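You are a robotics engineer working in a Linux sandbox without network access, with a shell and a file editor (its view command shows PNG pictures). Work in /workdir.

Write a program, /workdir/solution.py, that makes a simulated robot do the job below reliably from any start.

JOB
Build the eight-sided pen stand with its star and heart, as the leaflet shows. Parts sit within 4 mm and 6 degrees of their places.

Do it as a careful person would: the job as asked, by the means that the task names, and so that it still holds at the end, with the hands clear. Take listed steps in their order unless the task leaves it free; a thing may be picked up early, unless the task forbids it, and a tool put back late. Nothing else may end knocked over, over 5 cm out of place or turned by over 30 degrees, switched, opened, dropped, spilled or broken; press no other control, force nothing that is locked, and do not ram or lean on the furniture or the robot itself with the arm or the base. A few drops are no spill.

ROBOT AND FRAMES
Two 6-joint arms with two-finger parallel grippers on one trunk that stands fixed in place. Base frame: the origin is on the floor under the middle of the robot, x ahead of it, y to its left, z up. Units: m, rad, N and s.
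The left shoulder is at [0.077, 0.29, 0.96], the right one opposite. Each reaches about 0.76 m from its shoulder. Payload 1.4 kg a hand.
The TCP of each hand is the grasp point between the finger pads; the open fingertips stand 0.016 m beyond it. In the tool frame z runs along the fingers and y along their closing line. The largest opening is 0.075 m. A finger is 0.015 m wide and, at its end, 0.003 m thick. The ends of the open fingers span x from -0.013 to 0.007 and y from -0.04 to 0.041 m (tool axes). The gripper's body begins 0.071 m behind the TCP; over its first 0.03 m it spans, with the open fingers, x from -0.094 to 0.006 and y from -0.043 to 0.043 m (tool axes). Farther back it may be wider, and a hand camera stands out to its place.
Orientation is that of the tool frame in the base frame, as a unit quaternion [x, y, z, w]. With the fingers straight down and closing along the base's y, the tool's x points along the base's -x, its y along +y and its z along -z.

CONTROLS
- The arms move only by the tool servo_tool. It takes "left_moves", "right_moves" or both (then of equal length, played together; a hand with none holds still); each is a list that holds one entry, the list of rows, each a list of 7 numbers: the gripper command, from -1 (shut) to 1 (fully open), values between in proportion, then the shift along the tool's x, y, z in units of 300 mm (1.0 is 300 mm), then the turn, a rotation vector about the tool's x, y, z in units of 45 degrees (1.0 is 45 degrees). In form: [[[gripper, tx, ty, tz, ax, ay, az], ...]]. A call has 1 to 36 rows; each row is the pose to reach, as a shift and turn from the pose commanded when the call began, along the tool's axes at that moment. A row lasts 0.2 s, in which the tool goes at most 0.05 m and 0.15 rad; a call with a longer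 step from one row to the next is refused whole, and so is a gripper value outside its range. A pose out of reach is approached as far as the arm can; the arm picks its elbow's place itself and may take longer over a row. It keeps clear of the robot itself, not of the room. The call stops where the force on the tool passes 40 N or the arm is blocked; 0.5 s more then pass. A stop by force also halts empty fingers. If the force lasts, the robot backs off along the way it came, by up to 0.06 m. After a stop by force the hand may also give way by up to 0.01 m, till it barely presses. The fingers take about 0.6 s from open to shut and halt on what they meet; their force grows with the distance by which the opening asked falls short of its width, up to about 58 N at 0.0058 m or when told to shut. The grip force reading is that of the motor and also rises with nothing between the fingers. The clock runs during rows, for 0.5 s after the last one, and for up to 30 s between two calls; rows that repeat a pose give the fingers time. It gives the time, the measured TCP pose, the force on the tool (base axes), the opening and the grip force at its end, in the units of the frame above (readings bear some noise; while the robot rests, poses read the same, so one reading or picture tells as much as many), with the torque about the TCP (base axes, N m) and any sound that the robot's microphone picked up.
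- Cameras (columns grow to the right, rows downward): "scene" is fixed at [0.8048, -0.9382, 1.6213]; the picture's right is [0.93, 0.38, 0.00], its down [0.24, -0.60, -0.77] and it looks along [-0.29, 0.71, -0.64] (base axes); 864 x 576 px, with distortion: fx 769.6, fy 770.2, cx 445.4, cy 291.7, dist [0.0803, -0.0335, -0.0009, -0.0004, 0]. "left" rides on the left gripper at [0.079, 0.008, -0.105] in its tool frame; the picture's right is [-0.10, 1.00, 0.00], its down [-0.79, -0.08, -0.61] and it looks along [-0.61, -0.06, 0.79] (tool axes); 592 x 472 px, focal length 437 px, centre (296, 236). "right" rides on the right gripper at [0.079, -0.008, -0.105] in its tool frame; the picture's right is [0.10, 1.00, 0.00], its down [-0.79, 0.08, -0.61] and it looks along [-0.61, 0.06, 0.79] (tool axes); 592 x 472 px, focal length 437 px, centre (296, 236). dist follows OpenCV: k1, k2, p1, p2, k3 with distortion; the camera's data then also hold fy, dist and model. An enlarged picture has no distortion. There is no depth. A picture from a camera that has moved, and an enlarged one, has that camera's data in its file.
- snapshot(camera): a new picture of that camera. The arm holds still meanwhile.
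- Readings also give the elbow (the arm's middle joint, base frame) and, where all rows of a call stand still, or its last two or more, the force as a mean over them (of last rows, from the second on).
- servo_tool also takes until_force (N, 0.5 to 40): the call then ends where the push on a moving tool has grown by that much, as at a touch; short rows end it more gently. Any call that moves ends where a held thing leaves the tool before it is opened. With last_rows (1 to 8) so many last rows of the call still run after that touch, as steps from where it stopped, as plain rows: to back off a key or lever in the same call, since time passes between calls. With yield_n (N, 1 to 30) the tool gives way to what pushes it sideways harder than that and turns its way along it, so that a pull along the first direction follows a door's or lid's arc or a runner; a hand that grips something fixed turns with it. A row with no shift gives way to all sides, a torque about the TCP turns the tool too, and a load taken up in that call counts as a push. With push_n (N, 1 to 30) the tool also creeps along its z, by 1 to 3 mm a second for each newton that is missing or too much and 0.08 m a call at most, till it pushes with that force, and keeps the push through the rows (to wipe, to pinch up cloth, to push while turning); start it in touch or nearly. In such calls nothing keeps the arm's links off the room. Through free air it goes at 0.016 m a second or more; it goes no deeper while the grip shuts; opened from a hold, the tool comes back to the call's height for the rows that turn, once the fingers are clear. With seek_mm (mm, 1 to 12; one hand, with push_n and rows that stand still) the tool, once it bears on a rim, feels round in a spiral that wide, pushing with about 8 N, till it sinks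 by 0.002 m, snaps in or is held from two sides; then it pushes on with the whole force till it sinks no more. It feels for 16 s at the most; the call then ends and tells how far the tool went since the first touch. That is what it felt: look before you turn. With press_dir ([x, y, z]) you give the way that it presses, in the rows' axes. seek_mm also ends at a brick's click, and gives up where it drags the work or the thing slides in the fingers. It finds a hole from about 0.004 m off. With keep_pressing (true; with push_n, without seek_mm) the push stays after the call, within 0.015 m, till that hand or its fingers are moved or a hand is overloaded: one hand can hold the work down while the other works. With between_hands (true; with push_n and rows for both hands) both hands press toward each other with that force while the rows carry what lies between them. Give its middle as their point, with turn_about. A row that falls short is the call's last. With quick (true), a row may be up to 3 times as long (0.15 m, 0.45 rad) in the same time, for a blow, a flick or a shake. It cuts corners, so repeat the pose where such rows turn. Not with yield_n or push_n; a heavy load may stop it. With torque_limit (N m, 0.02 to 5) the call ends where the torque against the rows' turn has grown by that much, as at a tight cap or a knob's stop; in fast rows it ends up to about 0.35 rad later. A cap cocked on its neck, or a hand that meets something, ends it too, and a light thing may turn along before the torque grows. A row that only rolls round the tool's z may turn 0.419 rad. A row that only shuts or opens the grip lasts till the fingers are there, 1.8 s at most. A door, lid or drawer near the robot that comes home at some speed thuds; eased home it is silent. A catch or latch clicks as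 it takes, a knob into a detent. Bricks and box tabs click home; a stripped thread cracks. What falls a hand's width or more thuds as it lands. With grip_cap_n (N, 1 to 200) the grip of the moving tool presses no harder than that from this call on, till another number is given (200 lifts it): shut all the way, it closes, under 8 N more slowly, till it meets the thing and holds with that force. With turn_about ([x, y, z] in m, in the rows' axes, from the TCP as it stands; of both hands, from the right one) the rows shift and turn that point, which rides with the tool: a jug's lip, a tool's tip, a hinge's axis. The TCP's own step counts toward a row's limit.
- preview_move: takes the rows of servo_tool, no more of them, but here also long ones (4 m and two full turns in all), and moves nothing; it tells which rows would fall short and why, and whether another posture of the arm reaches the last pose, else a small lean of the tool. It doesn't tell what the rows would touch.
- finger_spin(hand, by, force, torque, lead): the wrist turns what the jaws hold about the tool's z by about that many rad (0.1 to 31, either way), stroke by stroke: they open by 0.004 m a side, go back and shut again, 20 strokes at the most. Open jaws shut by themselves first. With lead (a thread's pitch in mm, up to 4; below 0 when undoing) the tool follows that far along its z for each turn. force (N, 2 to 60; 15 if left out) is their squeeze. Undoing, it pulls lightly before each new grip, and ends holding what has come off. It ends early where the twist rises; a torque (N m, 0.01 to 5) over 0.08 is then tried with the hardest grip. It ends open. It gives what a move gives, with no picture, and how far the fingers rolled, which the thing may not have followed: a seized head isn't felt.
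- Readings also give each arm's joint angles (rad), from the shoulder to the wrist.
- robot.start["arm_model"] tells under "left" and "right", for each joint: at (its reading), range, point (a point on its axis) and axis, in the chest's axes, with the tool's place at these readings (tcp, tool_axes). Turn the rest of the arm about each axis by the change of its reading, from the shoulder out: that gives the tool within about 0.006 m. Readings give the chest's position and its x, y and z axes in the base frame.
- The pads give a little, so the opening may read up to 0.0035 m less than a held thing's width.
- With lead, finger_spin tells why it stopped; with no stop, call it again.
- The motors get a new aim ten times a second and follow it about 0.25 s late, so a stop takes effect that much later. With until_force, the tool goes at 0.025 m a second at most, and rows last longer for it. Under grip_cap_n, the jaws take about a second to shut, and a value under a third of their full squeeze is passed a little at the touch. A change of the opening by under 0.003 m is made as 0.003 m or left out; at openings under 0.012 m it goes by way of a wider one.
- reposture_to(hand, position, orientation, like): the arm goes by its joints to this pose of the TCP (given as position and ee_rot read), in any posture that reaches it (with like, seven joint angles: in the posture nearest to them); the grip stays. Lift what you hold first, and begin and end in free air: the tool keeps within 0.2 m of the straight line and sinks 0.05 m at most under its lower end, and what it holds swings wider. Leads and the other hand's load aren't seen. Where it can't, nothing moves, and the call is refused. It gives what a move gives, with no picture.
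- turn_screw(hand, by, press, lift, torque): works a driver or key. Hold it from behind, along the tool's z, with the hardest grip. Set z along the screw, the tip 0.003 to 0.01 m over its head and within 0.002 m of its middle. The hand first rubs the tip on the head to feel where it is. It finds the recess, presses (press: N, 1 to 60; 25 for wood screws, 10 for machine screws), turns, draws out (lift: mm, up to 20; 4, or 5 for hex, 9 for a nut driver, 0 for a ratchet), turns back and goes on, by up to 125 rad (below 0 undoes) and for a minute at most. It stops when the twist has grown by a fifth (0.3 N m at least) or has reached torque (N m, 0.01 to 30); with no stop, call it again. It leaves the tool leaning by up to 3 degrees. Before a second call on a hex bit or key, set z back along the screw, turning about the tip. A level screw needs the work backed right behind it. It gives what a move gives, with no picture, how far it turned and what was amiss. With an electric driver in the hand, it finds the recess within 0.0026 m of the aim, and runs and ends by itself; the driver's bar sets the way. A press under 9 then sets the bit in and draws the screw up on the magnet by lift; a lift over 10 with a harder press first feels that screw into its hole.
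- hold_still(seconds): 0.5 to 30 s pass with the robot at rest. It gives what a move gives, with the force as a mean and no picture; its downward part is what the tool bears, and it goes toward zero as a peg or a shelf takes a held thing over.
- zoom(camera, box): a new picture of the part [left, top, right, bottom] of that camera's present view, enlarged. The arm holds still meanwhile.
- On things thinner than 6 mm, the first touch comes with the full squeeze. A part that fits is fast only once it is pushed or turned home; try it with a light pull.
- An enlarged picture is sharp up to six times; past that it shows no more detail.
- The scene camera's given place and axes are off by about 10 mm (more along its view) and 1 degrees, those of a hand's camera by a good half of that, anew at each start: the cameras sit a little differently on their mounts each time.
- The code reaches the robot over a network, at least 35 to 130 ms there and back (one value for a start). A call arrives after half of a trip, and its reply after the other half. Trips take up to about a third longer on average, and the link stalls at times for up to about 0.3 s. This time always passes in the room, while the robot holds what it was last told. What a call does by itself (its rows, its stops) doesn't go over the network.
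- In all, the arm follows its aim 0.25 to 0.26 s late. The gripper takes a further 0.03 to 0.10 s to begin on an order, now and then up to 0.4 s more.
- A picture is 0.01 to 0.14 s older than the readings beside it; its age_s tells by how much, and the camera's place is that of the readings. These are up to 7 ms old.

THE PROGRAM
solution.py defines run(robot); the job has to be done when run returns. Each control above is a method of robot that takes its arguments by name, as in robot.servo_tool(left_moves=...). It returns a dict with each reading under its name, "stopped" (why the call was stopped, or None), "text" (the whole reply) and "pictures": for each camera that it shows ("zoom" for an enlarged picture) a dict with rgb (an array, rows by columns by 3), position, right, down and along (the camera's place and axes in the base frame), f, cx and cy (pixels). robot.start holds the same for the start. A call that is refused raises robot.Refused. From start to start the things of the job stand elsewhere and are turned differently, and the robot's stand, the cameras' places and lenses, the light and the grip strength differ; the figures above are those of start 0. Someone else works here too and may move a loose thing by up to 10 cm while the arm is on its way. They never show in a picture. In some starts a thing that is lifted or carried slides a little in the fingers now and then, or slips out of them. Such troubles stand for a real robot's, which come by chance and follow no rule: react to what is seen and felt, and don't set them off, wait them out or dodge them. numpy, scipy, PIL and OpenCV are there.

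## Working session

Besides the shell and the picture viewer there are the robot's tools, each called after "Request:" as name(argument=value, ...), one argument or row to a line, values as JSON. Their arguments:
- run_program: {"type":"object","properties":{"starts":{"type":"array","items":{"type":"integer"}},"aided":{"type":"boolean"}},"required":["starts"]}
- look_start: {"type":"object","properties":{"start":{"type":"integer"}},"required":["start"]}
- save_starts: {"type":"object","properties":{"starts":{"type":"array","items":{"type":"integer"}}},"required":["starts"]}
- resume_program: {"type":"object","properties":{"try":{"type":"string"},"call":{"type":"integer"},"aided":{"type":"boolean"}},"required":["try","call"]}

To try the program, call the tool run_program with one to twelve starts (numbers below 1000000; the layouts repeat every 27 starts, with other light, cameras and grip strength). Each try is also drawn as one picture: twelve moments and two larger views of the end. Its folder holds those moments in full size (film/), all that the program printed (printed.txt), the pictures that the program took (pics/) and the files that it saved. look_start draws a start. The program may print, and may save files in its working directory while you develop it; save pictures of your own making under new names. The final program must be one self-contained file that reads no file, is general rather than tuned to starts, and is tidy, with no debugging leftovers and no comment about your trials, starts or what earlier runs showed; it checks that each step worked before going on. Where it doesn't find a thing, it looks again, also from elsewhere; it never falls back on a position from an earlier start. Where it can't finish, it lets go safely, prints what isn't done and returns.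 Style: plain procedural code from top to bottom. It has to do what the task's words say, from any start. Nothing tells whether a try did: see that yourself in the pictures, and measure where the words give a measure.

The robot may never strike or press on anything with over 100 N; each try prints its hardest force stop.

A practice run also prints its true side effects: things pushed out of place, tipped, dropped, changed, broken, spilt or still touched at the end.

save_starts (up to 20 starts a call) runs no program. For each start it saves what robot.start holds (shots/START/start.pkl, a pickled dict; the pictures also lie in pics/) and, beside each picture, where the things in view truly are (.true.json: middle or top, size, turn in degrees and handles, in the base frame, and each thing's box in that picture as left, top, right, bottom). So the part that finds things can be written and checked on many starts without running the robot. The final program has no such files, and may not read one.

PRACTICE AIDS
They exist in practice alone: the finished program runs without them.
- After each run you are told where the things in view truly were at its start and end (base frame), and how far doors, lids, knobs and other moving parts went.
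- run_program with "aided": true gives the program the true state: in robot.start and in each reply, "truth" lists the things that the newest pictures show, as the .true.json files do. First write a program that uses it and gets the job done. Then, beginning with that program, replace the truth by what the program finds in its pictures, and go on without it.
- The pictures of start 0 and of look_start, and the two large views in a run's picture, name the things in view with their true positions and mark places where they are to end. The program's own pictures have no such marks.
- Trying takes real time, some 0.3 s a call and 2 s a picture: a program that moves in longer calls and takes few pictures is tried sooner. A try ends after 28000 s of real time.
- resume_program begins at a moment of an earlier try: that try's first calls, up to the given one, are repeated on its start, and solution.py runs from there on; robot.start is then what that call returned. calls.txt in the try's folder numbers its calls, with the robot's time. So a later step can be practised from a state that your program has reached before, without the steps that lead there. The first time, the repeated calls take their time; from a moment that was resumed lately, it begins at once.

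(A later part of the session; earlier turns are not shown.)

Request:
run_program(
  starts=[44,45,46,54,55,56,57,58,59,60,63,66],
  aided=true,
)

```text
start 44: the program ran to its end; ended at 1109 s after 647 calls; force stops 0; side effects: none; picture: runs/033_start44/film.png
truly, at the start (base frame, m): pen stand base middle [0.561, -0.011, 0.76], turned 67.0 degrees; card liner middle [0.443, -0.098, 0.776], turned -69.0 degrees; eight-sided rim middle [0.588, -0.196, 0.749], turned -14.0 degrees; card star middle [0.444, 0.18, 0.814], turned -38.0 degrees; card heart middle [0.49, 0.142, 0.784], turned -38.0 degrees; plain stave middle [0.33, 0.03, 0.803], turned -38.0 degrees; green stave middle [0.358, 0.066, 0.803], turned -38.0 degrees; plain stave middle [0.401, 0.033, 0.803], turned -38.0 degrees; green stave middle [0.373, -0.004, 0.803], turned -38.0 degrees; plain stave middle [0.429, 0.069, 0.803], turned -38.0 degrees; green stave middle [0.387, 0.102, 0.803], turned -38.0 degrees; plain stave middle [0.415, 0.138, 0.803], turned -38.0 degrees; green stave middle [0.457, 0.105, 0.803], turned -38.0 degrees; stave holder middle [0.406, 0.083, 0.75], turned -38.0 degrees; pen stand leaflet middle [0.712, 0.154, 0.873], turned -42.0 degrees
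truly, at the end (base frame, m): pen stand base middle [0.502, -0.022, 0.76], turned 17.0 degrees; card liner middle [0.527, -0.015, 0.806], turned -107.0 degrees; eight-sided rim middle [0.528, -0.014, 0.866], turned -29.0 degrees; card star middle [0.445, -0.013, 0.822], turned 17.0 degrees; card heart middle [0.459, -0.06, 0.792], turned 17.0 degrees; plain stave middle [0.536, -0.044, 0.811], turned -164.0 degrees; green stave middle [0.543, 0.013, 0.811], turned -28.0 degrees; plain stave middle [0.556, -0.005, 0.811], turned -74.0 degrees; green stave middle [0.554, -0.029, 0.811], turned -119.0 degrees; plain stave middle [0.497, -0.023, 0.811], turned -74.0 degrees; green stave middle [0.512, -0.042, 0.811], turned -29.0 degrees; plain stave middle [0.519, 0.015, 0.811], turned -164.0 degrees; green stave middle [0.499, 0.001, 0.811], turned -119.0 degrees; stave holder middle [0.404, 0.085, 0.75], turned -38.0 degrees; pen stand leaflet middle [0.712, 0.154, 0.873], turned -42.0 degrees
#123 Trouble: the liner does not go down on its seat
#647 FINAL 12 parts; off: []
#647 end 1288s

start 45: the program ran to its end; ended at 898 s after 544 calls; force stops 0; side effects: none; picture: runs/033_start45/film.png
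truly, at the start (base frame, m): pen stand base middle [0.607, -0.019, 0.76], turned 51.0 degrees; card liner middle [0.753, -0.18, 0.776], turned 110.0 degrees; eight-sided rim middle [0.618, -0.264, 0.749], turned 154.0 degrees; card star middle [0.49, 0.147, 0.814], turned -36.0 degrees; card heart middle [0.537, 0.11, 0.784], turned -36.0 degrees; plain stave middle [0.382, -0.009, 0.803], turned -36.0 degrees; green stave middle [0.409, 0.029, 0.803], turned -36.0 degrees; plain stave middle [0.453, -0.003, 0.803], turned -36.0 degrees; green stave middle [0.426, -0.04, 0.803], turned -36.0 degrees; plain stave middle [0.48, 0.035, 0.803], turned -36.0 degrees; green stave middle [0.436, 0.066, 0.803], turned -36.0 degrees; plain stave middle [0.463, 0.103, 0.803], turned -36.0 degrees; green stave middle [0.506, 0.072, 0.803], turned -36.0 degrees; stave holder middle [0.456, 0.048, 0.75], turned -36.0 degrees
truly, at the end (base frame, m): pen stand base middle [0.552, -0.076, 0.76], turned 11.0 degrees; card liner middle [0.577, -0.071, 0.806], turned 90.0 degrees; eight-sided rim middle [0.578, -0.071, 0.866], turned 147.0 degrees; card star middle [0.496, -0.063, 0.822], turned 11.0 degrees; card heart middle [0.506, -0.111, 0.792], turned 11.0 degrees; plain stave middle [0.584, -0.101, 0.811], turned -168.0 degrees; green stave middle [0.595, -0.046, 0.811], turned -34.0 degrees; plain stave middle [0.607, -0.066, 0.811], turned -78.0 degrees; green stave middle [0.603, -0.088, 0.811], turned -123.0 degrees; plain stave middle [0.547, -0.077, 0.811], turned -79.0 degrees; green stave middle [0.56, -0.097, 0.811], turned -34.0 degrees; plain stave middle [0.572, -0.04, 0.811], turned -169.0 degrees; green stave middle [0.552, -0.054, 0.811], turned -124.0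 degrees; stave holder middle [0.454, 0.05, 0.75], turned -36.0 degrees
#544 FINAL 12 parts; off: ['cahe r82 a-162 z14 t3']
#544 end 1052s

start 46: the program ran to its end; ended at 966 s after 574 calls; force stops 0; side effects: none; picture: runs/033_start46/film.png
truly, at the start (base frame, m): pen stand base middle [0.492, -0.099, 0.76], turned 46.0 degrees; card liner middle [0.673, -0.318, 0.776], turned -142.0 degrees; eight-sided rim middle [0.555, -0.214, 0.749], turned 75.0 degrees; card star middle [0.448, 0.136, 0.814], turned -42.0 degrees; card heart middle [0.491, 0.094, 0.784], turned -42.0 degrees; plain stave middle [0.324, -0.007, 0.803], turned -42.0 degrees; green stave middle [0.354, 0.028, 0.803], turned -42.0 degrees; plain stave middle [0.395, -0.009, 0.803], turned -42.0 degrees; green stave middle [0.364, -0.043, 0.803], turned -42.0 degrees; plain stave middle [0.425, 0.026, 0.803], turned -42.0 degrees; green stave middle [0.385, 0.062, 0.803], turned -42.0 degrees; plain stave middle [0.416, 0.096, 0.803], turned -42.0 degrees; green stave middle [0.456, 0.06, 0.803], turned -42.0 degrees; stave holder middle [0.403, 0.042, 0.75], turned -42.0 degrees
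truly, at the end (base frame, m): pen stand base middle [0.49, -0.08, 0.76], turned 11.0 degrees; card liner middle [0.516, -0.075, 0.806], turned -158.0 degrees; eight-sided rim middle [0.516, -0.074, 0.866], turned 56.0 degrees; card star middle [0.434, -0.063, 0.822], turned 11.0 degrees; card heart middle [0.444, -0.113, 0.792], turned 10.0 degrees; plain stave middle [0.521, -0.104, 0.811], turned -169.0 degrees; green stave middle [0.533, -0.05, 0.811], turned -34.0 degrees; plain stave middle [0.545, -0.069, 0.811], turned -79.0 degrees; green stave middle [0.54, -0.092, 0.811], turned -124.0 degrees; plain stave middle [0.485, -0.08, 0.811], turned -79.0 degrees; green stave middle [0.498, -0.101, 0.811], turned -34.0 degrees; plain stave middle [0.51, -0.044, 0.811], turned -169.0 degrees; green stave middle [0.49, -0.057, 0.811], turned -124.0 degrees; stave holder middle [0.402, 0.043, 0.75], turned -42.0 degrees
#574 FINAL 12 parts; off: ['cast r82 a161 z14 t3']
#574 end 1105s

start 54: the program ran to its end; ended at 1445 s after 764 calls; force stops 0; side effects: none; picture: runs/033_start54/film.png
truly, at the start (base frame, m): pen stand base middle [0.555, -0.056, 0.76], turned -142.0 degrees; card liner middle [0.673, -0.108, 0.776], turned -8.0 degrees; eight-sided rim middle [0.658, -0.268, 0.749], turned 27.0 degrees; card star middle [0.468, 0.087, 0.814], turned -58.0 degrees; card heart middle [0.498, 0.035, 0.784], turned -58.0 degrees; plain stave middle [0.309, -0.017, 0.803], turned -58.0 degrees; green stave middle [0.348, 0.008, 0.803], turned -58.0 degrees; plain stave middle [0.377, -0.038, 0.803], turned -58.0 degrees; green stave middle [0.338, -0.062, 0.803], turned -58.0 degrees; plain stave middle [0.416, -0.013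, 0.803], turned -58.0 degrees; green stave middle [0.387, 0.033, 0.803], turned -58.0 degrees; plain stave middle [0.426, 0.057, 0.803], turned -58.0 degrees; green stave middle [0.455, 0.011, 0.803], turned -58.0 degrees; stave holder middle [0.399, 0.008, 0.75], turned -58.0 degrees
truly, at the end (base frame, m): pen stand base middle [0.487, -0.101, 0.76], turned 9.0 degrees; card liner middle [0.512, -0.097, 0.806], turned -137.0 degrees; eight-sided rim middle [0.511, -0.099, 0.866], turned 54.0 degrees; card star middle [0.431, -0.083, 0.822], turned 9.0 degrees; card heart middle [0.44, -0.133, 0.792], turned 8.0 degrees; plain stave middle [0.543, -0.092, 0.811], turned -81.0 degrees; green stave middle [0.531, -0.073, 0.811], turned -36.0 degrees; plain stave middle [0.518, -0.127, 0.811], turned -171.0 degrees; green stave middle [0.537, -0.114, 0.811], turned -126.0 degrees; plain stave middle [0.508, -0.067, 0.811], turned -171.0 degrees; green stave middle [0.495, -0.122, 0.811], turned -36.0 degrees; plain stave middle [0.483, -0.102, 0.811], turned -81.0 degrees; green stave middle [0.487, -0.079, 0.811], turned -126.0 degrees; stave holder middle [0.397, 0.01, 0.75], turned -58.0 degrees
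#464 Trouble: the rim does not go down on its seat
#538 Trouble: the rim does not go down on its seat
#613 Trouble: the rim does not go down on its seat
#764 FINAL 12 parts; off: ['eiri r3 a-138 z117 t0', 'cast r83 a161 z14 t3']
#764 end 1640s

start 55: the program ran to its end; ended at 881 s after 530 calls; force stops 0; side effects: none; picture: runs/033_start55/film.png
truly, at the start (base frame, m): pen stand base middle [0.602, 0.042, 0.76], turned 148.0 degrees; card liner middle [0.475, -0.044, 0.776], turned 60.0 degrees; eight-sided rim middle [0.642, -0.255, 0.749], turned 18.0 degrees; card star middle [0.462, 0.165, 0.814], turned -45.0 degrees; card heart middle [0.503, 0.121, 0.784], turned -45.0 degrees; plain stave middle [0.33, 0.029, 0.803], turned -45.0 degrees; green stave middle [0.363, 0.062, 0.803], turned -45.0 degrees; plain stave middle [0.401, 0.024, 0.803], turned -45.0 degrees; green stave middle [0.368, -0.009, 0.803], turned -45.0 degrees; plain stave middle [0.433, 0.056, 0.803], turned -45.0 degrees; green stave middle [0.395, 0.094, 0.803], turned -45.0 degrees; plain stave middle [0.428, 0.127, 0.803], turned -45.0 degrees; green stave middle [0.466, 0.089, 0.803], turned -45.0 degrees; stave holder middle [0.412, 0.073, 0.75], turned -45.0 degrees; pen stand leaflet middle [0.711, 0.202, 0.873], turned -45.0 degrees
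truly, at the end (base frame, m): pen stand base middle [0.503, -0.036, 0.76], turned 12.0 degrees; card liner middle [0.528, -0.032, 0.806], turned -66.0 degrees; eight-sided rim middle [0.528, -0.03, 0.866], turned 13.0 degrees; card star middle [0.447, -0.021, 0.822], turned 12.0 degrees; card heart middle [0.458, -0.071, 0.792], turned 12.0 degrees; plain stave middle [0.558, -0.024, 0.811], turned -77.0 degrees; green stave middle [0.545, -0.006, 0.811], turned -33.0 degrees; plain stave middle [0.535, -0.061, 0.811], turned -168.0 degrees; green stave middle [0.554, -0.048, 0.811], turned -123.0 degrees; plain stave middle [0.522, 0.0, 0.811], turned -168.0 degrees; green stave middle [0.512, -0.057, 0.811], turned -33.0 degrees; plain stave middle [0.498, -0.037, 0.811], turned -78.0 degrees; green stave middle [0.502, -0.014, 0.811], turned -123.0 degrees; stave holder middle [0.411, 0.075, 0.75], turned -45.0 degrees; pen stand leaflet middle [0.711, 0.202, 0.873], turned -45.0 degrees
#394 Trouble: the rim is not where it was
#530 FINAL 12 parts; off: ['cast r82 a161 z14 t3']
#530 end 985s

start 56: the program ran to its end; ended at 849 s after 551 calls; force stops 0; side effects: none; picture: runs/033_start56/film.png
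truly, at the start (base frame, m): pen stand base middle [0.595, -0.016, 0.76], turned 151.0 degrees; card liner middle [0.517, -0.155, 0.776], turned 156.0 degrees; eight-sided rim middle [0.701, -0.173, 0.749], turned -37.0 degrees; card star middle [0.447, 0.199, 0.814], turned -34.0 degrees; card heart middle [0.496, 0.164, 0.784], turned -34.0 degrees; plain stave middle [0.344, 0.041, 0.803], turned -34.0 degrees; green stave middle [0.369, 0.079, 0.803], turned -34.0 degrees; plain stave middle [0.414, 0.048, 0.803], turned -34.0 degrees; green stave middle [0.388, 0.01, 0.803], turned -34.0 degrees; plain stave middle [0.44, 0.087, 0.803], turned -34.0 degrees; green stave middle [0.395, 0.117, 0.803], turned -34.0 degrees; plain stave middle [0.421, 0.155, 0.803], turned -34.0 degrees; green stave middle [0.466, 0.125, 0.803], turned -34.0 degrees; stave holder middle [0.416, 0.1, 0.75], turned -34.0 degrees; pen stand leaflet middle [0.707, 0.18, 0.873], turned -51.0 degrees
truly, at the end (base frame, m): pen stand base middle [0.506, -0.023, 0.76], turned 15.0 degrees; card liner middle [0.531, -0.016, 0.806], turned 39.0 degrees; eight-sided rim middle [0.532, -0.015, 0.866], turned -30.0 degrees; card star middle [0.45, -0.013, 0.822], turned 15.0 degrees; card heart middle [0.462, -0.06, 0.792], turned 15.0 degrees; plain stave middle [0.561, -0.008, 0.811], turned -74.0 degrees; green stave middle [0.547, 0.01, 0.811], turned -29.0 degrees; plain stave middle [0.54, -0.046, 0.811], turned -164.0 degrees; green stave middle [0.558, -0.031, 0.811], turned -119.0 degrees; plain stave middle [0.523, 0.014, 0.811], turned -164.0 degrees; green stave middle [0.516, -0.043, 0.811], turned -30.0 degrees; plain stave middle [0.501, -0.024, 0.811], turned -75.0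 degrees; green stave middle [0.504, -0.001, 0.811], turned -119.0 degrees; stave holder middle [0.415, 0.1, 0.75], turned -34.0 degrees
#43 Trouble: the base is not where it was
#551 FINAL 12 parts; off: []
#551 end 985s

start 57: the program ran to its end; ended at 801 s after 487 calls; force stops 0; side effects: none; picture: runs/033_start57/film.png
truly, at the start (base frame, m): pen stand base middle [0.534, -0.014, 0.76], turned 27.0 degrees; card liner middle [0.685, -0.081, 0.776], turned 29.0 degrees; eight-sided rim middle [0.618, -0.198, 0.749], turned 109.0 degrees; card star middle [0.459, 0.18, 0.814], turned -44.0 degrees; card heart middle [0.501, 0.137, 0.784], turned -44.0 degrees; plain stave middle [0.33, 0.042, 0.803], turned -44.0 degrees; green stave middle [0.362, 0.075, 0.803], turned -44.0 degrees; plain stave middle [0.401, 0.038, 0.803], turned -44.0 degrees; green stave middle [0.369, 0.005, 0.803], turned -44.0 degrees; plain stave middle [0.432, 0.071, 0.803], turned -44.0 degrees; green stave middle [0.394, 0.109, 0.803], turned -44.0 degrees; plain stave middle [0.426, 0.142, 0.803], turned -44.0 degrees; green stave middle [0.464, 0.104, 0.803], turned -44.0 degrees; stave holder middle [0.411, 0.088, 0.75], turned -44.0 degrees
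truly, at the end (base frame, m): pen stand base middle [0.5, -0.029, 0.76], turned 13.0 degrees; card liner middle [0.525, -0.023, 0.806], turned 2.0 degrees; eight-sided rim middle [0.526, -0.023, 0.866], turned 102.0 degrees; card star middle [0.444, -0.017, 0.822], turned 12.0 degrees; card heart middle [0.455, -0.063, 0.792], turned 12.0 degrees; plain stave middle [0.533, -0.053, 0.811], turned -167.0 degrees; green stave middle [0.542, 0.002, 0.811], turned -32.0 degrees; plain stave middle [0.555, -0.016, 0.811], turned -77.0 degrees; green stave middle [0.551, -0.039, 0.811], turned -122.0 degrees; plain stave middle [0.495, -0.029, 0.811], turned -77.0 degrees; green stave middle [0.509, -0.049, 0.811], turned -32.0 degrees; plain stave middle [0.519, 0.007, 0.811], turned -167.0 degrees; green stave middle [0.499, -0.007, 0.811], turned -122.0 degrees; stave holder middle [0.41, 0.089, 0.75], turned -44.0 degrees
#487 FINAL 12 parts; off: []
#487 end 909s

start 58: the program ran to its end; ended at 1496 s after 786 calls; force stops 0; side effects: none; picture: runs/033_start58/film.png
truly, at the start (base frame, m): pen stand base middle [0.642, -0.039, 0.76], turned -132.0 degrees; card liner middle [0.778, -0.102, 0.776], turned -32.0 degrees; eight-sided rim middle [0.672, -0.201, 0.749], turned -4.0 degrees; card star middle [0.539, 0.214, 0.814], turned -45.0 degrees; card heart middle [0.58, 0.171, 0.784], turned -45.0 degrees; plain stave middle [0.408, 0.077, 0.803], turned -45.0 degrees; green stave middle [0.44, 0.11, 0.803], turned -45.0 degrees; plain stave middle [0.479, 0.072, 0.803], turned -45.0 degrees; green stave middle [0.447, 0.039, 0.803], turned -45.0 degrees; plain stave middle [0.511, 0.105, 0.803], turned -45.0 degrees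; green stave middle [0.473, 0.143, 0.803], turned -45.0 degrees; plain stave middle [0.505, 0.176, 0.803], turned -45.0 degrees; green stave middle [0.543, 0.138, 0.803], turned -45.0 degrees; stave holder middle [0.49, 0.122, 0.75], turned -45.0 degrees
truly, at the end (base frame, m): pen stand base middle [0.555, -0.014, 0.76], turned 17.0 degrees; card liner middle [0.579, -0.007, 0.806], turned -151.0 degrees; eight-sided rim middle [0.58, -0.007, 0.866], turned 16.0 degrees; card star middle [0.498, -0.007, 0.822], turned 17.0 degrees; card heart middle [0.512, -0.053, 0.792], turned 16.0 degrees; plain stave middle [0.608, 0.003, 0.811], turned -72.0 degrees; green stave middle [0.594, 0.02, 0.811], turned -27.0 degrees; plain stave middle [0.589, -0.037, 0.811], turned -163.0 degrees; green stave middle [0.608, -0.021, 0.811], turned -118.0 degrees; plain stave middle [0.57, 0.023, 0.811], turned -163.0 degrees; green stave middle [0.565, -0.035, 0.811], turned -28.0 degrees; plain stave middle [0.55, -0.016, 0.811], turned -73.0 degrees; green stave middle [0.552, 0.008, 0.811], turned -118.0 degrees; stave holder middle [0.488, 0.124, 0.75], turned -45.0 degrees
#494 Trouble: the rim does not go down on its seat
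#573 Trouble: the rim does not go down on its seat
#655 Trouble: the rim does not go down on its seat
#786 FINAL 12 parts; off: []
#786 end 1785s

start 59: the program crashed; ended at 72 s after 53 calls; force stops 0; side effects: none; picture: runs/033_start59/film.png
truly, at the start (base frame, m): pen stand base middle [0.626, -0.047, 0.76], turned -36.0 degrees; card liner middle [0.659, -0.221, 0.776], turned 112.0 degrees; eight-sided rim middle [0.532, -0.141, 0.749], turned -144.0 degrees; card star middle [0.505, 0.106, 0.814], turned -46.0 degrees; card heart middle [0.546, 0.062, 0.784], turned -46.0 degrees; plain stave middle [0.372, -0.028, 0.803], turned -46.0 degrees; green stave middle [0.405, 0.004, 0.803], turned -46.0 degrees; plain stave middle [0.443, -0.034, 0.803], turned -46.0 degrees; green stave middle [0.41, -0.066, 0.803], turned -46.0 degrees; plain stave middle [0.476, -0.002, 0.803], turned -46.0 degrees; green stave middle [0.438, 0.037, 0.803], turned -46.0 degrees; plain stave middle [0.471, 0.069, 0.803], turned -46.0 degrees; green stave middle [0.509, 0.03, 0.803], turned -46.0 degrees; stave holder middle [0.455, 0.015, 0.75], turned -46.0 degrees
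truly, at the end (base frame, m): pen stand base middle [0.626, -0.047, 0.76], turned -36.0 degrees; card liner middle [0.659, -0.221, 0.776], turned 112.0 degrees; eight-sided rim middle [0.532, -0.141, 0.749], turned -144.0 degrees; card star middle [0.505, 0.106, 0.814], turned -46.0 degrees; card heart middle [0.546, 0.062, 0.784], turned -46.0 degrees; plain stave middle [0.372, -0.028, 0.803], turned -46.0 degrees; green stave middle [0.405, 0.004, 0.803], turned -46.0 degrees; plain stave middle [0.443, -0.034, 0.803], turned -46.0 degrees; green stave middle [0.41, -0.066, 0.803], turned -46.0 degrees; plain stave middle [0.476, -0.002, 0.803], turned -46.0 degrees; green stave middle [0.438, 0.037, 0.803], turned -46.0 degrees; plain stave middle [0.471, 0.069, 0.803], turned -46.0 degrees; green stave middle [0.509, 0.03, 0.803], turned -46.0 degrees; stave holder middle [0.455, 0.015, 0.75], turned -46.0 degrees
#37 Trouble: the right hand cannot reach the rim part
#42 Trouble: the right hand cannot reach the rim part
#47 Trouble: the right hand cannot reach the rim part
#52 Trouble: the right hand cannot reach the rim part
#52 GAVE UP the base is in reach
Traceback (most recent call last):
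  File "solution.py", line 1903, in run
    shout('FINAL',verdict())
                  ~~~~~~~^^
  File "solution.py", line 1885, in verdict
    n,r,a,z,t=it.split(); r,a,z,t=(float(x[1:]) for x in (r,a,z,t)); p=r*np.array([np.cos(a*DEG),np.sin(a*DEG)])
    ^^^^^^^^^
ValueError: not enough values to unpack (expected 5, got 0)

start 60: the program ran to its end; ended at 845 s after 502 calls; force stops 0; side effects: none; picture: runs/033_start60/film.png
truly, at the start (base frame, m): pen stand base middle [0.562, -0.216, 0.76], turned 131.0 degrees; card liner middle [0.61, -0.093, 0.776], turned -158.0 degrees; eight-sided rim middle [0.743, -0.221, 0.749], turned 50.0 degrees; card star middle [0.515, 0.139, 0.814], turned -47.0 degrees; card heart middle [0.555, 0.094, 0.784], turned -47.0 degrees; plain stave middle [0.38, 0.007, 0.803], turned -47.0 degrees; green stave middle [0.413, 0.038, 0.803], turned -47.0 degrees; plain stave middle [0.45, -0.001, 0.803], turned -47.0 degrees; green stave middle [0.417, -0.033, 0.803], turned -47.0 degrees; plain stave middle [0.484, 0.031, 0.803], turned -47.0 degrees; green stave middle [0.447, 0.07, 0.803], turned -47.0 degrees; plain stave middle [0.48, 0.101, 0.803], turned -47.0 degrees; green stave middle [0.517, 0.062, 0.803], turned -47.0 degrees; stave holder middle [0.463, 0.048, 0.75], turned -47.0 degrees; pen stand leaflet middle [0.734, 0.111, 0.873], turned -45.0 degrees
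truly, at the end (base frame, m): pen stand base middle [0.527, -0.09, 0.76], turned 8.0 degrees; card liner middle [0.552, -0.087, 0.806], turned 72.0 degrees; eight-sided rim middle [0.553, -0.086, 0.866], turned 55.0 degrees; card star middle [0.472, -0.074, 0.822], turned 8.0 degrees; card heart middle [0.479, -0.122, 0.792], turned 7.0 degrees; plain stave middle [0.582, -0.082, 0.811], turned -81.0 degrees; green stave middle [0.571, -0.063, 0.811], turned -36.0 degrees; plain stave middle [0.557, -0.117, 0.811], turned -172.0 degrees; green stave middle [0.577, -0.105, 0.811], turned -126.0 degrees; plain stave middle [0.548, -0.055, 0.811], turned -171.0 degrees; green stave middle [0.534, -0.112, 0.811], turned -36.0 degrees; plain stave middle [0.522, -0.091, 0.811], turned -81.0 degrees; green stave middle [0.528, -0.068, 0.811], turned -127.0 degrees; stave holder middle [0.461, 0.051, 0.75], turned -47.0 degrees
#332 Trouble: the green part is not where the left hand should hold it
#502 FINAL 12 parts; off: []
#502 end 978s

start 63: the program ran to its end; ended at 937 s after 555 calls; force stops 0; side effects: none; picture: runs/033_start63/film.png
truly, at the start (base frame, m): pen stand base middle [0.637, 0.027, 0.76], turned 40.0 degrees; card liner middle [0.511, -0.076, 0.776], turned 21.0 degrees; eight-sided rim middle [0.734, -0.084, 0.749], turned 47.0 degrees; card star middle [0.525, 0.209, 0.814], turned -37.0 degrees; card heart middle [0.571, 0.172, 0.784], turned -37.0 degrees; plain stave middle [0.414, 0.056, 0.803], turned -37.0 degrees; green stave middle [0.441, 0.093, 0.803], turned -37.0 degrees; plain stave middle [0.484, 0.061, 0.803], turned -37.0 degrees; green stave middle [0.457, 0.024, 0.803], turned -37.0 degrees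; plain stave middle [0.512, 0.097, 0.803], turned -37.0 degrees; green stave middle [0.469, 0.13, 0.803], turned -37.0 degrees; plain stave middle [0.496, 0.167, 0.803], turned -37.0 degrees; green stave middle [0.54, 0.134, 0.803], turned -37.0 degrees; stave holder middle [0.489, 0.111, 0.75], turned -37.0 degrees
truly, at the end (base frame, m): pen stand base middle [0.571, -0.017, 0.76], turned 19.0 degrees; card liner middle [0.595, -0.008, 0.806], turned -21.0 degrees; eight-sided rim middle [0.596, -0.008, 0.866], turned 19.0 degrees; card star middle [0.513, -0.011, 0.822], turned 19.0 degrees; card heart middle [0.529, -0.055, 0.792], turned 19.0 degrees; plain stave middle [0.605, -0.037, 0.811], turned -161.0 degrees; green stave middle [0.609, 0.02, 0.811], turned -26.0 degrees; plain stave middle [0.624, 0.001, 0.811], turned -71.0 degrees; green stave middle [0.622, -0.022, 0.811], turned -116.0 degrees; plain stave middle [0.566, -0.019, 0.811], turned -71.0 degrees; green stave middle [0.582, -0.036, 0.811], turned -26.0 degrees; plain stave middle [0.585, 0.021, 0.811], turned -161.0 degrees; green stave middle [0.567, 0.005, 0.811], turned -116.0 degrees; stave holder middle [0.488, 0.112, 0.75], turned -37.0 degrees
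#555 FINAL 12 parts; off: []
#555 end 1040s

start 66: the program ran to its end; ended at 950 s after 557 calls; force stops 0; side effects: none; picture: runs/033_start66/film.png
truly, at the start (base frame, m): pen stand base middle [0.467, -0.109, 0.76], turned -135.0 degrees; card liner middle [0.583, -0.016, 0.776], turned 145.0 degrees; eight-sided rim middle [0.723, -0.273, 0.749], turned -109.0 degrees; card star middle [0.45, 0.111, 0.814], turned -42.0 degrees; card heart middle [0.493, 0.069, 0.784], turned -42.0 degrees; plain stave middle [0.325, -0.032, 0.803], turned -42.0 degrees; green stave middle [0.356, 0.003, 0.803], turned -42.0 degrees; plain stave middle [0.396, -0.033, 0.803], turned -42.0 degrees; green stave middle [0.365, -0.068, 0.803], turned -42.0 degrees; plain stave middle [0.427, 0.001, 0.803], turned -42.0 degrees; green stave middle [0.387, 0.037, 0.803], turned -42.0 degrees; plain stave middle [0.418, 0.071, 0.803], turned -42.0 degrees; green stave middle [0.458, 0.035, 0.803], turned -42.0 degrees; stave holder middle [0.405, 0.017, 0.75], turned -42.0 degrees
truly, at the end (base frame, m): pen stand base middle [0.511, -0.082, 0.76], turned 13.0 degrees; card liner middle [0.536, -0.076, 0.806], turned 12.0 degrees; eight-sided rim middle [0.537, -0.075, 0.866], turned -123.0 degrees; card star middle [0.455, -0.07, 0.822], turned 13.0 degrees; card heart middle [0.466, -0.117, 0.792], turned 12.0 degrees; plain stave middle [0.566, -0.069, 0.811], turned -76.0 degrees; green stave middle [0.552, -0.05, 0.811], turned -31.0 degrees; plain stave middle [0.543, -0.106, 0.811], turned -167.0 degrees; green stave middle [0.562, -0.092, 0.811], turned -122.0 degrees; plain stave middle [0.529, -0.045, 0.811], turned -167.0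 degrees; green stave middle [0.52, -0.102, 0.811], turned -32.0 degrees; plain stave middle [0.506, -0.083, 0.811], turned -77.0 degrees; green stave middle [0.509, -0.059, 0.811], turned -122.0 degrees; stave holder middle [0.404, 0.017, 0.75], turned -42.0 degrees
#66 Trouble: the right hand missed the base
#79 Trouble: the right hand missed the base
#557 FINAL 12 parts; off: []
#557 end 1062s
```

```bash
cd /workdir
for d in runs/033_*; do echo "$d $(awk '/===== 11/,/===== 12/' $d/log.txt | grep 'offset\|outside True' | uniq | sed 's/.*offset \[ *//; s/\].*//' | awk '{printf "%s,%s,%s ",$1,$2,$3}' | cut -c1-330)"; done; echo; awk '/===== 2 /,/===== 3 /' runs/033_start44/log.txt | grep 'offset' | uniq | cut -c1-70 | head -14
```

```text
runs/033_start44 -0.1,1.8,18.6 -2.6,-1.7,4. 2.7,0.9,2.3 2.7,0.8,2.3 2.9,0.2,2.3 0.8,-0.3,2.1 
runs/033_start45 -1.,1.3,18. -1.6,-0.5,4.1 4.4,1.2,4.1 -0.5,-1.8,17. -0.9,-0.9,6. 0.7,0.8,2. 0.7,0.7,1.8 -0.1,0.3,0.3 
runs/033_start46 -0.7,0.9,18.8 0.3,0.,7.3 3.4,4.,4.6 -0.4,-0.5,19.4 -0.,-0.4,7.9 2.9,0.4,4.1 -0.6,-1.5,18.8 -0.,-0.1,8.5 2.3,2.,-0.2 2.3,1.9,-0.3 2.3,1.7,-0.2 0.3,0.4,-0.5 
runs/033_start54 1.6,2.,18.8 -0.2,-0.2,21.1 0.4,0.2,5.2 5.2,-1.3,4.6 -1.4,-0.1,18.3 0.,0.5,5.3 5.1,-1.2,4.6 -0.8,0.3,18.7 0.,-0.1,4.6 4.6,-1.1,4.6 0.4,-0.9,19.7 -0.9,-0.1,5.1 3.7,-0.7,4.6 -0.8,-1.6,19.4 -0.7,0.1,5.1 5.1,-0.5,4.4 1.4,2.,19.3 -0.,0.5,5. 5.1,-1.8,4.7 -1.7,-1.4,19.7 -0.3,0.3,4.1 5.5,-0.4,4.4 -1.7,0.,19.7 0.6,0.3,5. 5.4,-2.6,4.4 -1.2
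runs/033_start55 -0.7,0.3,20.4 -0.,-0.4,6.8 2.4,2.6,4.5 0.6,-1.4,18.4 -2.1,-1.5,5.7 0.2,1.,0.5 0.2,1.,0.4 
runs/033_start56 -0.7,1.9,19.9 -1.2,-0.8,9.4 -0.5,-2.,5.1 1.2,-1.,-0.2 1.2,-0.9,-0.3 1.9,-0.,-0.3 1.5,0.4,-0.2 
runs/033_start57 -1.7,0.5,19.1 0.1,-2.7,6.2 0.2,-0.4,0.7 0.1,-0.6,0.5 
runs/033_start58 -1.1,2.1,19.9 -0.4,0.2,5.9 6.5,2.5,6.2 -0.2,0.7,16.8 -1.8,-0.1,7. 3.8,3.3,5.2 0.,-2.2,18.7 -0.,-0.3,6.9 0.2,0.6,1.4 #455,outside,True 0.1,0.3,19.2 -0.4,-0.9,6.7 4.4,1.2,5.8 -0.3,-0.5,18.3 -1.2,-0.9,6.4 0.1,-1.2,1.3 #479,outside,True 0.,-0.9,21.2 -0.3,-0.7,6.9 0.,0.8,-0.2 #493,outside,True 0.1,1.4,19.4 -0.2,-0.5,7. 5.3,0.9,5.9 1.
runs/033_start59 
runs/033_start60 -2.2,0.7,17.1 -2.3,-1.,3.4 1.3,0.7,-0. 1.2,0.7,-0.2 
runs/033_start63 -1.2,-0.3,19.6 -1.2,0.6,2.8 -0.4,1.5,-0.4 -0.3,1.5,-0.4 0.2,1.3,-0.4 0.8,0.7,-0.4 
runs/033_start66 -0.1,1.2,21.4 -0.7,-0.5,7.2 0.9,1.5,-0.3 0.8,1.5,-0.4 1.7,0.5,-0.3 0.9,0.3,-0.3 

#85     offset [ 1.1  0.5 21.8] F [3.8 2.3 2. ]
#86     offset [ 2.   1.6 19.1] F [-1.8 -1.   9.8]
#87     offset [ 3.3  1.8 19.6] F [-0.4 -1.6  4.5]
#92     offset [-0.4  0.2 19.6] F [-2.2 -1.   1.1]
#93     offset [ 3.7  1.4 15.1] F [-1.9 -1.5  8.6]
#94     offset [ 2.8  2.7 15.5] F [-0.5 -0.7  3.9]
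#99     offset [-0.8 -0.4 16.5] F [-0.7 -0.1  0.2]
#100     offset [ 0.1  1.5 14.5] F [-3.  -1.9  5.2]
#101     offset [ 0.8  1.2 14.7] F [-2.7 -1.5  3.4]
#106     offset [-0.5 -0.5 15.1] F [ 1.1  0.2 -0.2]
#107     offset [ 0.9  1.3 13.7] F [-0.5 -0.6 10.3]
#108     offset [ 1.3  1.1 14.2] F [-1.7 -1.1  2.8]
#113     offset [-0.8 -0.4 14.5] F [ 0.9  0.4 -0.3]
#114     offset [ 0.2  1.3 13.1] F [-4.2 -3.4  3.4]
```

```bash
cd /workdir && grep -n "pinch\|TROUBLE\|refit base\|SLIDE\|slid" runs/033_start66/log.txt | sed -n 1,22p | cut -c1-140; grep -B4 TROUBLE runs/033_start60/log.txt | cut -c1-200
```

```text
6:#9   refit base True 0.93 (1.1 1.8 -0.0 | 0.0 -0.0 -1.5)
24:#39   refit base True 0.92 (-0.0 -0.0 -0.0 | 0.0 -0.0 0.0)
25:#40   refit base True 0.93 (0.0 -0.0 -0.0 | 0.0 -0.0 0.0)
31:#50   pinch liner  tilt 45 off 0 width 0.0557 (1.5 0.8 1.8 | -0.2 -0.2 -0.2)
33:#58   refit base True 0.93 (-0.0 0.0 -0.0 | 0.0 -0.0 0.0)
36:#60 SLIDE base 21
37:#64   refit base True 0.71 (0.0 0.0 -0.0 | 0.0 -0.0 -0.0)
38:#66   pinch base STUCK tilt 35 off 61 width 0.0574 (-0.7 1.9 0.5 | -0.3 -0.2 0.1)
39:#66   slid (31.0 79.3 -0.0 | 0.0 -0.0 69.8)
40:#66 TROUBLE the right hand missed the base
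42:#70   refit base True 0.93 (-0.5 -0.4 -0.0 | 0.0 -0.0 -1.7)
43:#71   refit base True 0.93 (-0.0 -0.0 -0.0 | 0.0 -0.0 -0.0)
46:#73 SLIDE base 22
47:#77   refit base True 0.73 (-0.0 -0.0 -0.0 | 0.0 -0.0 -0.0)
48:#79   pinch base STUCK tilt 35 off 61 width 0.0574 (0.5 1.0 0.1 | -0.3 -0.3 -0.2)
49:#79   slid (27.4 84.6 -0.0 | 0.0 -0.0 71.8)
50:#79 TROUBLE the right hand missed the base
52:#83   refit base True 0.93 (0.1 -0.1 -0.0 | 0.0 -0.0 -0.0)
53:#84   refit base True 0.93 (0.0 0.0 -0.0 | 0.0 -0.0 -0.0)
56:#86 SLIDE base 22
57:#90   refit base True 0.71 (0.0 -0.0 -0.0 | 0.0 -0.0 -0.0)
58:#92   pinch base  tilt 35 off 61 width 0.0468 (-1.1 1.4 -0.2 | -0.3 -0.1 0.3)
#321   refit holder True 0.83 (-0.0 -0.0 0.0 | -0.0 0.0 0.0)
#323   pinch stave 5  tilt 50 off -9 width 0.0031 (2.0 -0.0 0.4 | -0.1 0.2 -0.1)
#328   measure  [96.5 96.2 73.8] change (-5.0 -1.0 -2.6 | -0.2 0.9 -0.3) err [-0.1  0.5 -0.4] at (-7.5 21.9 15.9 | -2.1 5.8 -0.5)
#332   measure STUCK [96.1 96.6 39.8] change (0.0 -0.0 0.0 | -0.0 0.0 0.0) err [-0.1  0.7 -1.4] at (-1.8 0.7 7.0 | -2.0 4.9 -0.3)
#332 TROUBLE the green part is not where the left hand should hold it
```

```bash
cd /workdir && wc -l src/* && cat src/m_build.py
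```

```text
   70 src/a_geo.py
  100 src/b_shapes.py
  262 src/c_vision.py
   60 src/d_arm.py
  154 src/e_robot.py
  106 src/f_space.py
  143 src/g_look.py
   28 src/g_room.py
   71 src/h_start.py
  168 src/i_handle.py
  168 src/j_base.py
  165 src/k_fallen.py
  247 src/m_build.py
    9 src/y_run.py
 1751 total


# ---------------------------------------------------------------- the leaflet's steps

MOUTH, SEAT_DEPTH, RIM_SEAT = 29.6 * MM, 16 * MM, 117 * MM
SLOTS = dict(star=shift(-78 * MM, 24 * MM, MOUTH), heart=shift(-78 * MM, -24 * MM, MOUTH))
SIDE_STEPS = (-0.4, -0.4, -1.4, 0.6, -0.4, -2.4, 1.6, -1.4, 0.6)


def pocket(angle):
    """The mouth of the pocket that lies in this direction (degrees) from the ring's middle, in the base's axes."""
    return turn(z=angle * DEG) @ shift(32.05 * MM, 0, MOUTH) @ turn(z=90 * DEG)


def target(hand, seat):
    """A place on the base, turned to suit the way that the hand holds its load."""
    arm = job.arms[hand]
    return facing(hand, arm.load, arm.hold, job.poses["base"] @ seat)


def offset_from(hand, seat):
    """Where the load is from a place on the base, in mm."""
    return (inv(target(hand, seat)) @ load_pose(hand))[:3, 3] / MM


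def slouch(name, seat):
    """Measures a part that was let go in its seat. Gives its pose, and how far (m) its middle lies from its place."""
    hand = "left" if job.kinds[name] in STICKS else "right"
    spread = [1 * MM, 1 * MM, 2 * MM, 3 * DEG, 3 * DEG, 1 * DEG] if hand == "left" else [4 * MM] * 3 + [3 * DEG] * 3
    seen = measure(hand, name, seat, 6 * MM, spread, seat)
    if seen is None:
        return None, np.inf
    middle = shift(z=middle_of(job.kinds[name]))
    return seen, gap_between(seen @ middle, seat @ middle)[0] + max(lean_of(seen) - 5 * DEG, 0)


def centre_load(hand, seat):
    """Stands the load straight on the floor of its seat. Gives whether it is in that seat."""
    arm = job.arms[hand]
    for number in range(3):
        hidden = not measure_load(hand, 2 * MM, needed=False)
        foot = offset_from(hand, seat)
        top = inv(target(hand, seat)) @ load_pose(hand) @ shift(z=carry(inv(arm.hold), PAD)[2])
        if hidden or number == 2 or np.hypot(*foot[:2]) > 3.5 or (np.hypot(*top[:2, 3]) < 1.2 * MM and foot[2] < 1.5):
            return np.hypot(*foot[:2]) <= 3.5 and foot[2] < 6
        nudge(hand, tool_for(hand, lifted(target(hand, seat), -0.5 * MM)))


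def seat_load(hand, seat, width):
    """Lets go of the load in its seat and makes sure that it stays there. Gives False if it is not in the seat yet.

    An ornament that sags to one side as the fingers open is taken and straightened again.
    """
    arm, name = job.arms[hand], job.arms[hand].load
    for again in (True, True, False):
        if not centre_load(hand, seat):
            return False
        if name not in SLOTS or not again:
            break
        grip(hand, width)
        if slouch(name, target(hand, seat))[1] < 2 * MM:
            break
        grip(hand, 0)
        measure_load(hand, 8 * MM)
    job.stands_in[name] = "base"
    let_go(hand, width, target(hand, seat))
    seen, far = slouch(name, job.poses[name])
    if seen is None:
        raise Stuck(f"the {job.kinds[name]} part is lost")
    if far > 3.9 * MM:
        job.poses[name] = seen
        raise Stuck(f"the {job.kinds[name]} part sits crooked")
    job.fitted.add(name)
    return True


def stave_outside(rim):
    """Whether one of the staves looks more like standing outside the rim than inside it."""
    views = stand_views(["scene", "left"], points_of([("rim", rim)]), 2 * MM, things_of(standing("base")) + [("rim", rim)])
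    top = np.array([(x, 0, z) for x in range(-6, 7, 2) for z in range(100, 111, 2)]) * MM
    inside = [(("plain", "green")[k % 2], job.poses["base"] @ lifted(pocket(45 * k), -SEAT_DEPTH)) for k in range(8)]
    for kind, frame in inside:
        leaning, votes = frame @ turn(x=5 * DEG), 0
        others = [("rim", rim)] + things_of(["liner"]) + [stave for stave in inside if stave[1] is not frame]
        for view in views:
            pixels = project(view, np.r_[carry(frame, top), carry(leaning, top)])
            against, towards = (SHOWS_AS[trace(view, pixels, [(kind, guess)] + others)[1], classes_at(view, pixels)] for guess in (frame, leaning))
            votes += (towards - against).sum()
        if votes > 12:
            return True
    return False


def lower_onto(seat, free):
    """Lowers the right hand's load onto a seat, from the height (mm) at which it is free of it."""
    name = job.arms["right"].load

    def at(height, sway=np.eye(4)):
        return tool_for("right", lifted(target("right", seat), height * MM) @ sway)

    park("left")
    travel("right", raised("right", at(free), 0.03, 0))
    measure_load("right", 8 * MM)
    for _ in range(6):
        settle("right", at(free + 9))
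        measure_load("right", 3 * MM)
        if np.hypot(*offset_from("right", seat)[:2]) > 2.5:
            continue
        if name == "rim":
            sways = wobble()
            step_through("right", at(free + 7, sways[0]), at(free - 3, sways[0]))
            play("right", [joints_for("right", at(free - 3, sway))[0] for sway in sways])
        step_through("right", at(free - 6), pace=0.002)
        if offset_from("right", seat)[2] > free - 2:
            settle("right", at(free - 6), tries=1)
        if offset_from("right", seat)[2] < free - 2:
            step_through("right", at(-2), pace=0.002)
            measure_load("right", 3 * MM)
            down = offset_from("right", seat)[2] < 3 and not (name == "rim" and stave_outside(load_pose("right")))
            if down and seat_load("right", seat, GRIPS[name][0] * MM):
                return
        step_through("right", lifted(tool("right"), 0.012))
    raise Stuck(f"the {name} does not go down on its seat")


def insert(mouth, way):
    """Puts the foot of the left hand's load into a narrow hole, coming from one side of it (way).

    The part leans, lands with the low corner of its foot in the hole, and is pushed on till the rest follows.
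    """
    _, half_width, lean, release = STICKS[job.kinds[job.arms["left"].load]]
    signs = np.array([np.sign(lean), way, 1])

    def at(x, y, z, leaning):
        low_corner = half_width * np.sin(leaning * abs(lean) * DEG)
        return tool_for("left", target("left", mouth) @ pose(signs * (x, y, z + low_corner) * MM)
                        @ turn(-way * leaning * 2 * DEG, leaning * lean * DEG, 0))

    def foot():
        return signs * offset_from("left", mouth)

    park("right")
    travel("left", raised("left", at(-3, 32, 0, 1), 0.026, 0))
    step_through("left", at(-3, 22, 20, 1))
    measure_load("left", 8 * MM)
    for side in SIDE_STEPS:
        step_through("left", at(-3, side + 7, 13, 1), pace=0.005)
        for _ in range(3):
            nudge("left", at(-3, side, 8, 1))
            measure_load("left", 3 * MM)
            if abs(foot()[0] + 3) < 2.5 and abs(foot()[1] - side) < 0.8:
                break
        nudge("left", at(-2.5, side, -3, 1))
        for push in (1.5, 4.5, 7.5):
            if foot()[0] < 0.5 and foot()[2] > -3:
                step_through("left", at(push, side, -5, 0.9), pace=0.001)
        if foot()[2] > -3:
            step_through("left", at(1, side, -8, 0.6), pace=0.002)
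        if foot()[2] < -2.5:
            step_through("left", at(0, 0, -10, 0.2), at(0, 0, -17, 0))
            if foot()[2] < -8 and seat_load("left", lifted(mouth, -SEAT_DEPTH), release * MM):
                return
            step_through("left", lifted(tool("left"), (2 - foot()[2]) * MM))
        step_through("left", at(-3, side, 10, 1), pace=0.004)
    raise Stuck(f"the {job.kinds[job.arms['left'].load]} part does not go into its hole")


def place_base():
    """Brings the base beside the holder, at the nearer of the two turns for the plain staves."""
    locate("base")
    job.turns = sorted(BLOCK_TURNS[:2], key=lambda block: gap_between(job.poses["base"], work_pose(block))[1]) + list(BLOCK_TURNS[2:])
    bring_base(job.turns[0])


def fit_liner():
    bring_base(job.turns[0])
    pick("right", ["liner"], job.poses["base"] @ shift(z=MOUTH))
    lower_onto(shift(z=MOUTH), 12)
    park("right")


def fit_stave(number):
    block, outward = job.turns[number // 2], (1, -1)[number % 2]
    kind = "plain" if block % 90 == 0 else "green"
    mouth = pocket(90 * outward - block - 180)
    bring_base(block)
    fetch([name for name in STAVES if job.kinds[name] == kind and name not in job.fitted], job.poses["base"] @ lifted(mouth, -SEAT_DEPTH))
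    insert(mouth, outward)


def fit_rim():
    park("left")
    bring_base(job.turns[-1])
    pick("right", ["rim"], job.poses["base"] @ shift(z=RIM_SEAT))
    lower_onto(shift(z=RIM_SEAT), 11)
    park("right")


def fit_ornament(name):
    locate("base")
    fetch([name], job.poses["base"] @ lifted(SLOTS[name], -SEAT_DEPTH))
    insert(SLOTS[name], -1)


STEPS = ([("the parts are found", survey, ()), ("the base is in reach", place_base, ()), ("the liner is on", fit_liner, ())]
         + [(f"stave {number + 1} is in", fit_stave, (number,)) for number in range(8)]
         + [("the rim is on", fit_rim, ()), ("the star is in", fit_ornament, ("star",)), ("the heart is in", fit_ornament, ("heart",))])


def regroup():
    """After a mishap: draws the hands back, and lays down a stick that is held by its edges."""
    for hand, arm in job.arms.items():
        if arm.load and opening(hand) < 0.4 * GRIPS[job.kinds[arm.load]][1] * MM:
            arm.load = None
        if not arm.load and arm.grip == -1:
            grip(hand, min(opening(hand) + 0.02, FULL_OPENING))
    for hand, arm in sorted(job.arms.items(), key=lambda entry: entry[1].load is not None):
        here = tool(hand)
        if here[2, 3] < 0.95:
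            step_through(hand, raised(hand, here, 0.025, 0), raised(hand, here, 0.05, 0), pace=0.006)
        park(hand)
    for hand, arm in job.arms.items():
        if arm.load and arm.load not in RADIUS and opening(hand) > 7 * MM:
            lay_down(hand)


def finish():
    """Leaves both hands empty and clear."""
    regroup()
    for hand, arm in job.arms.items():
        if arm.load in RADIUS:
            set_aside(arm.load, [job.poses["base"]])
        elif arm.load:
            lay_down(hand)


def attempt(step, arguments):
    """Does a step, and again after a mishap. Gives whether it is done."""
    for number in range(4):
        try:
            if number:
                regroup()
            step(*arguments)
            return True
        except (Stuck, job.robot.Refused) as trouble:
            print("Trouble:", trouble)
    return False
```

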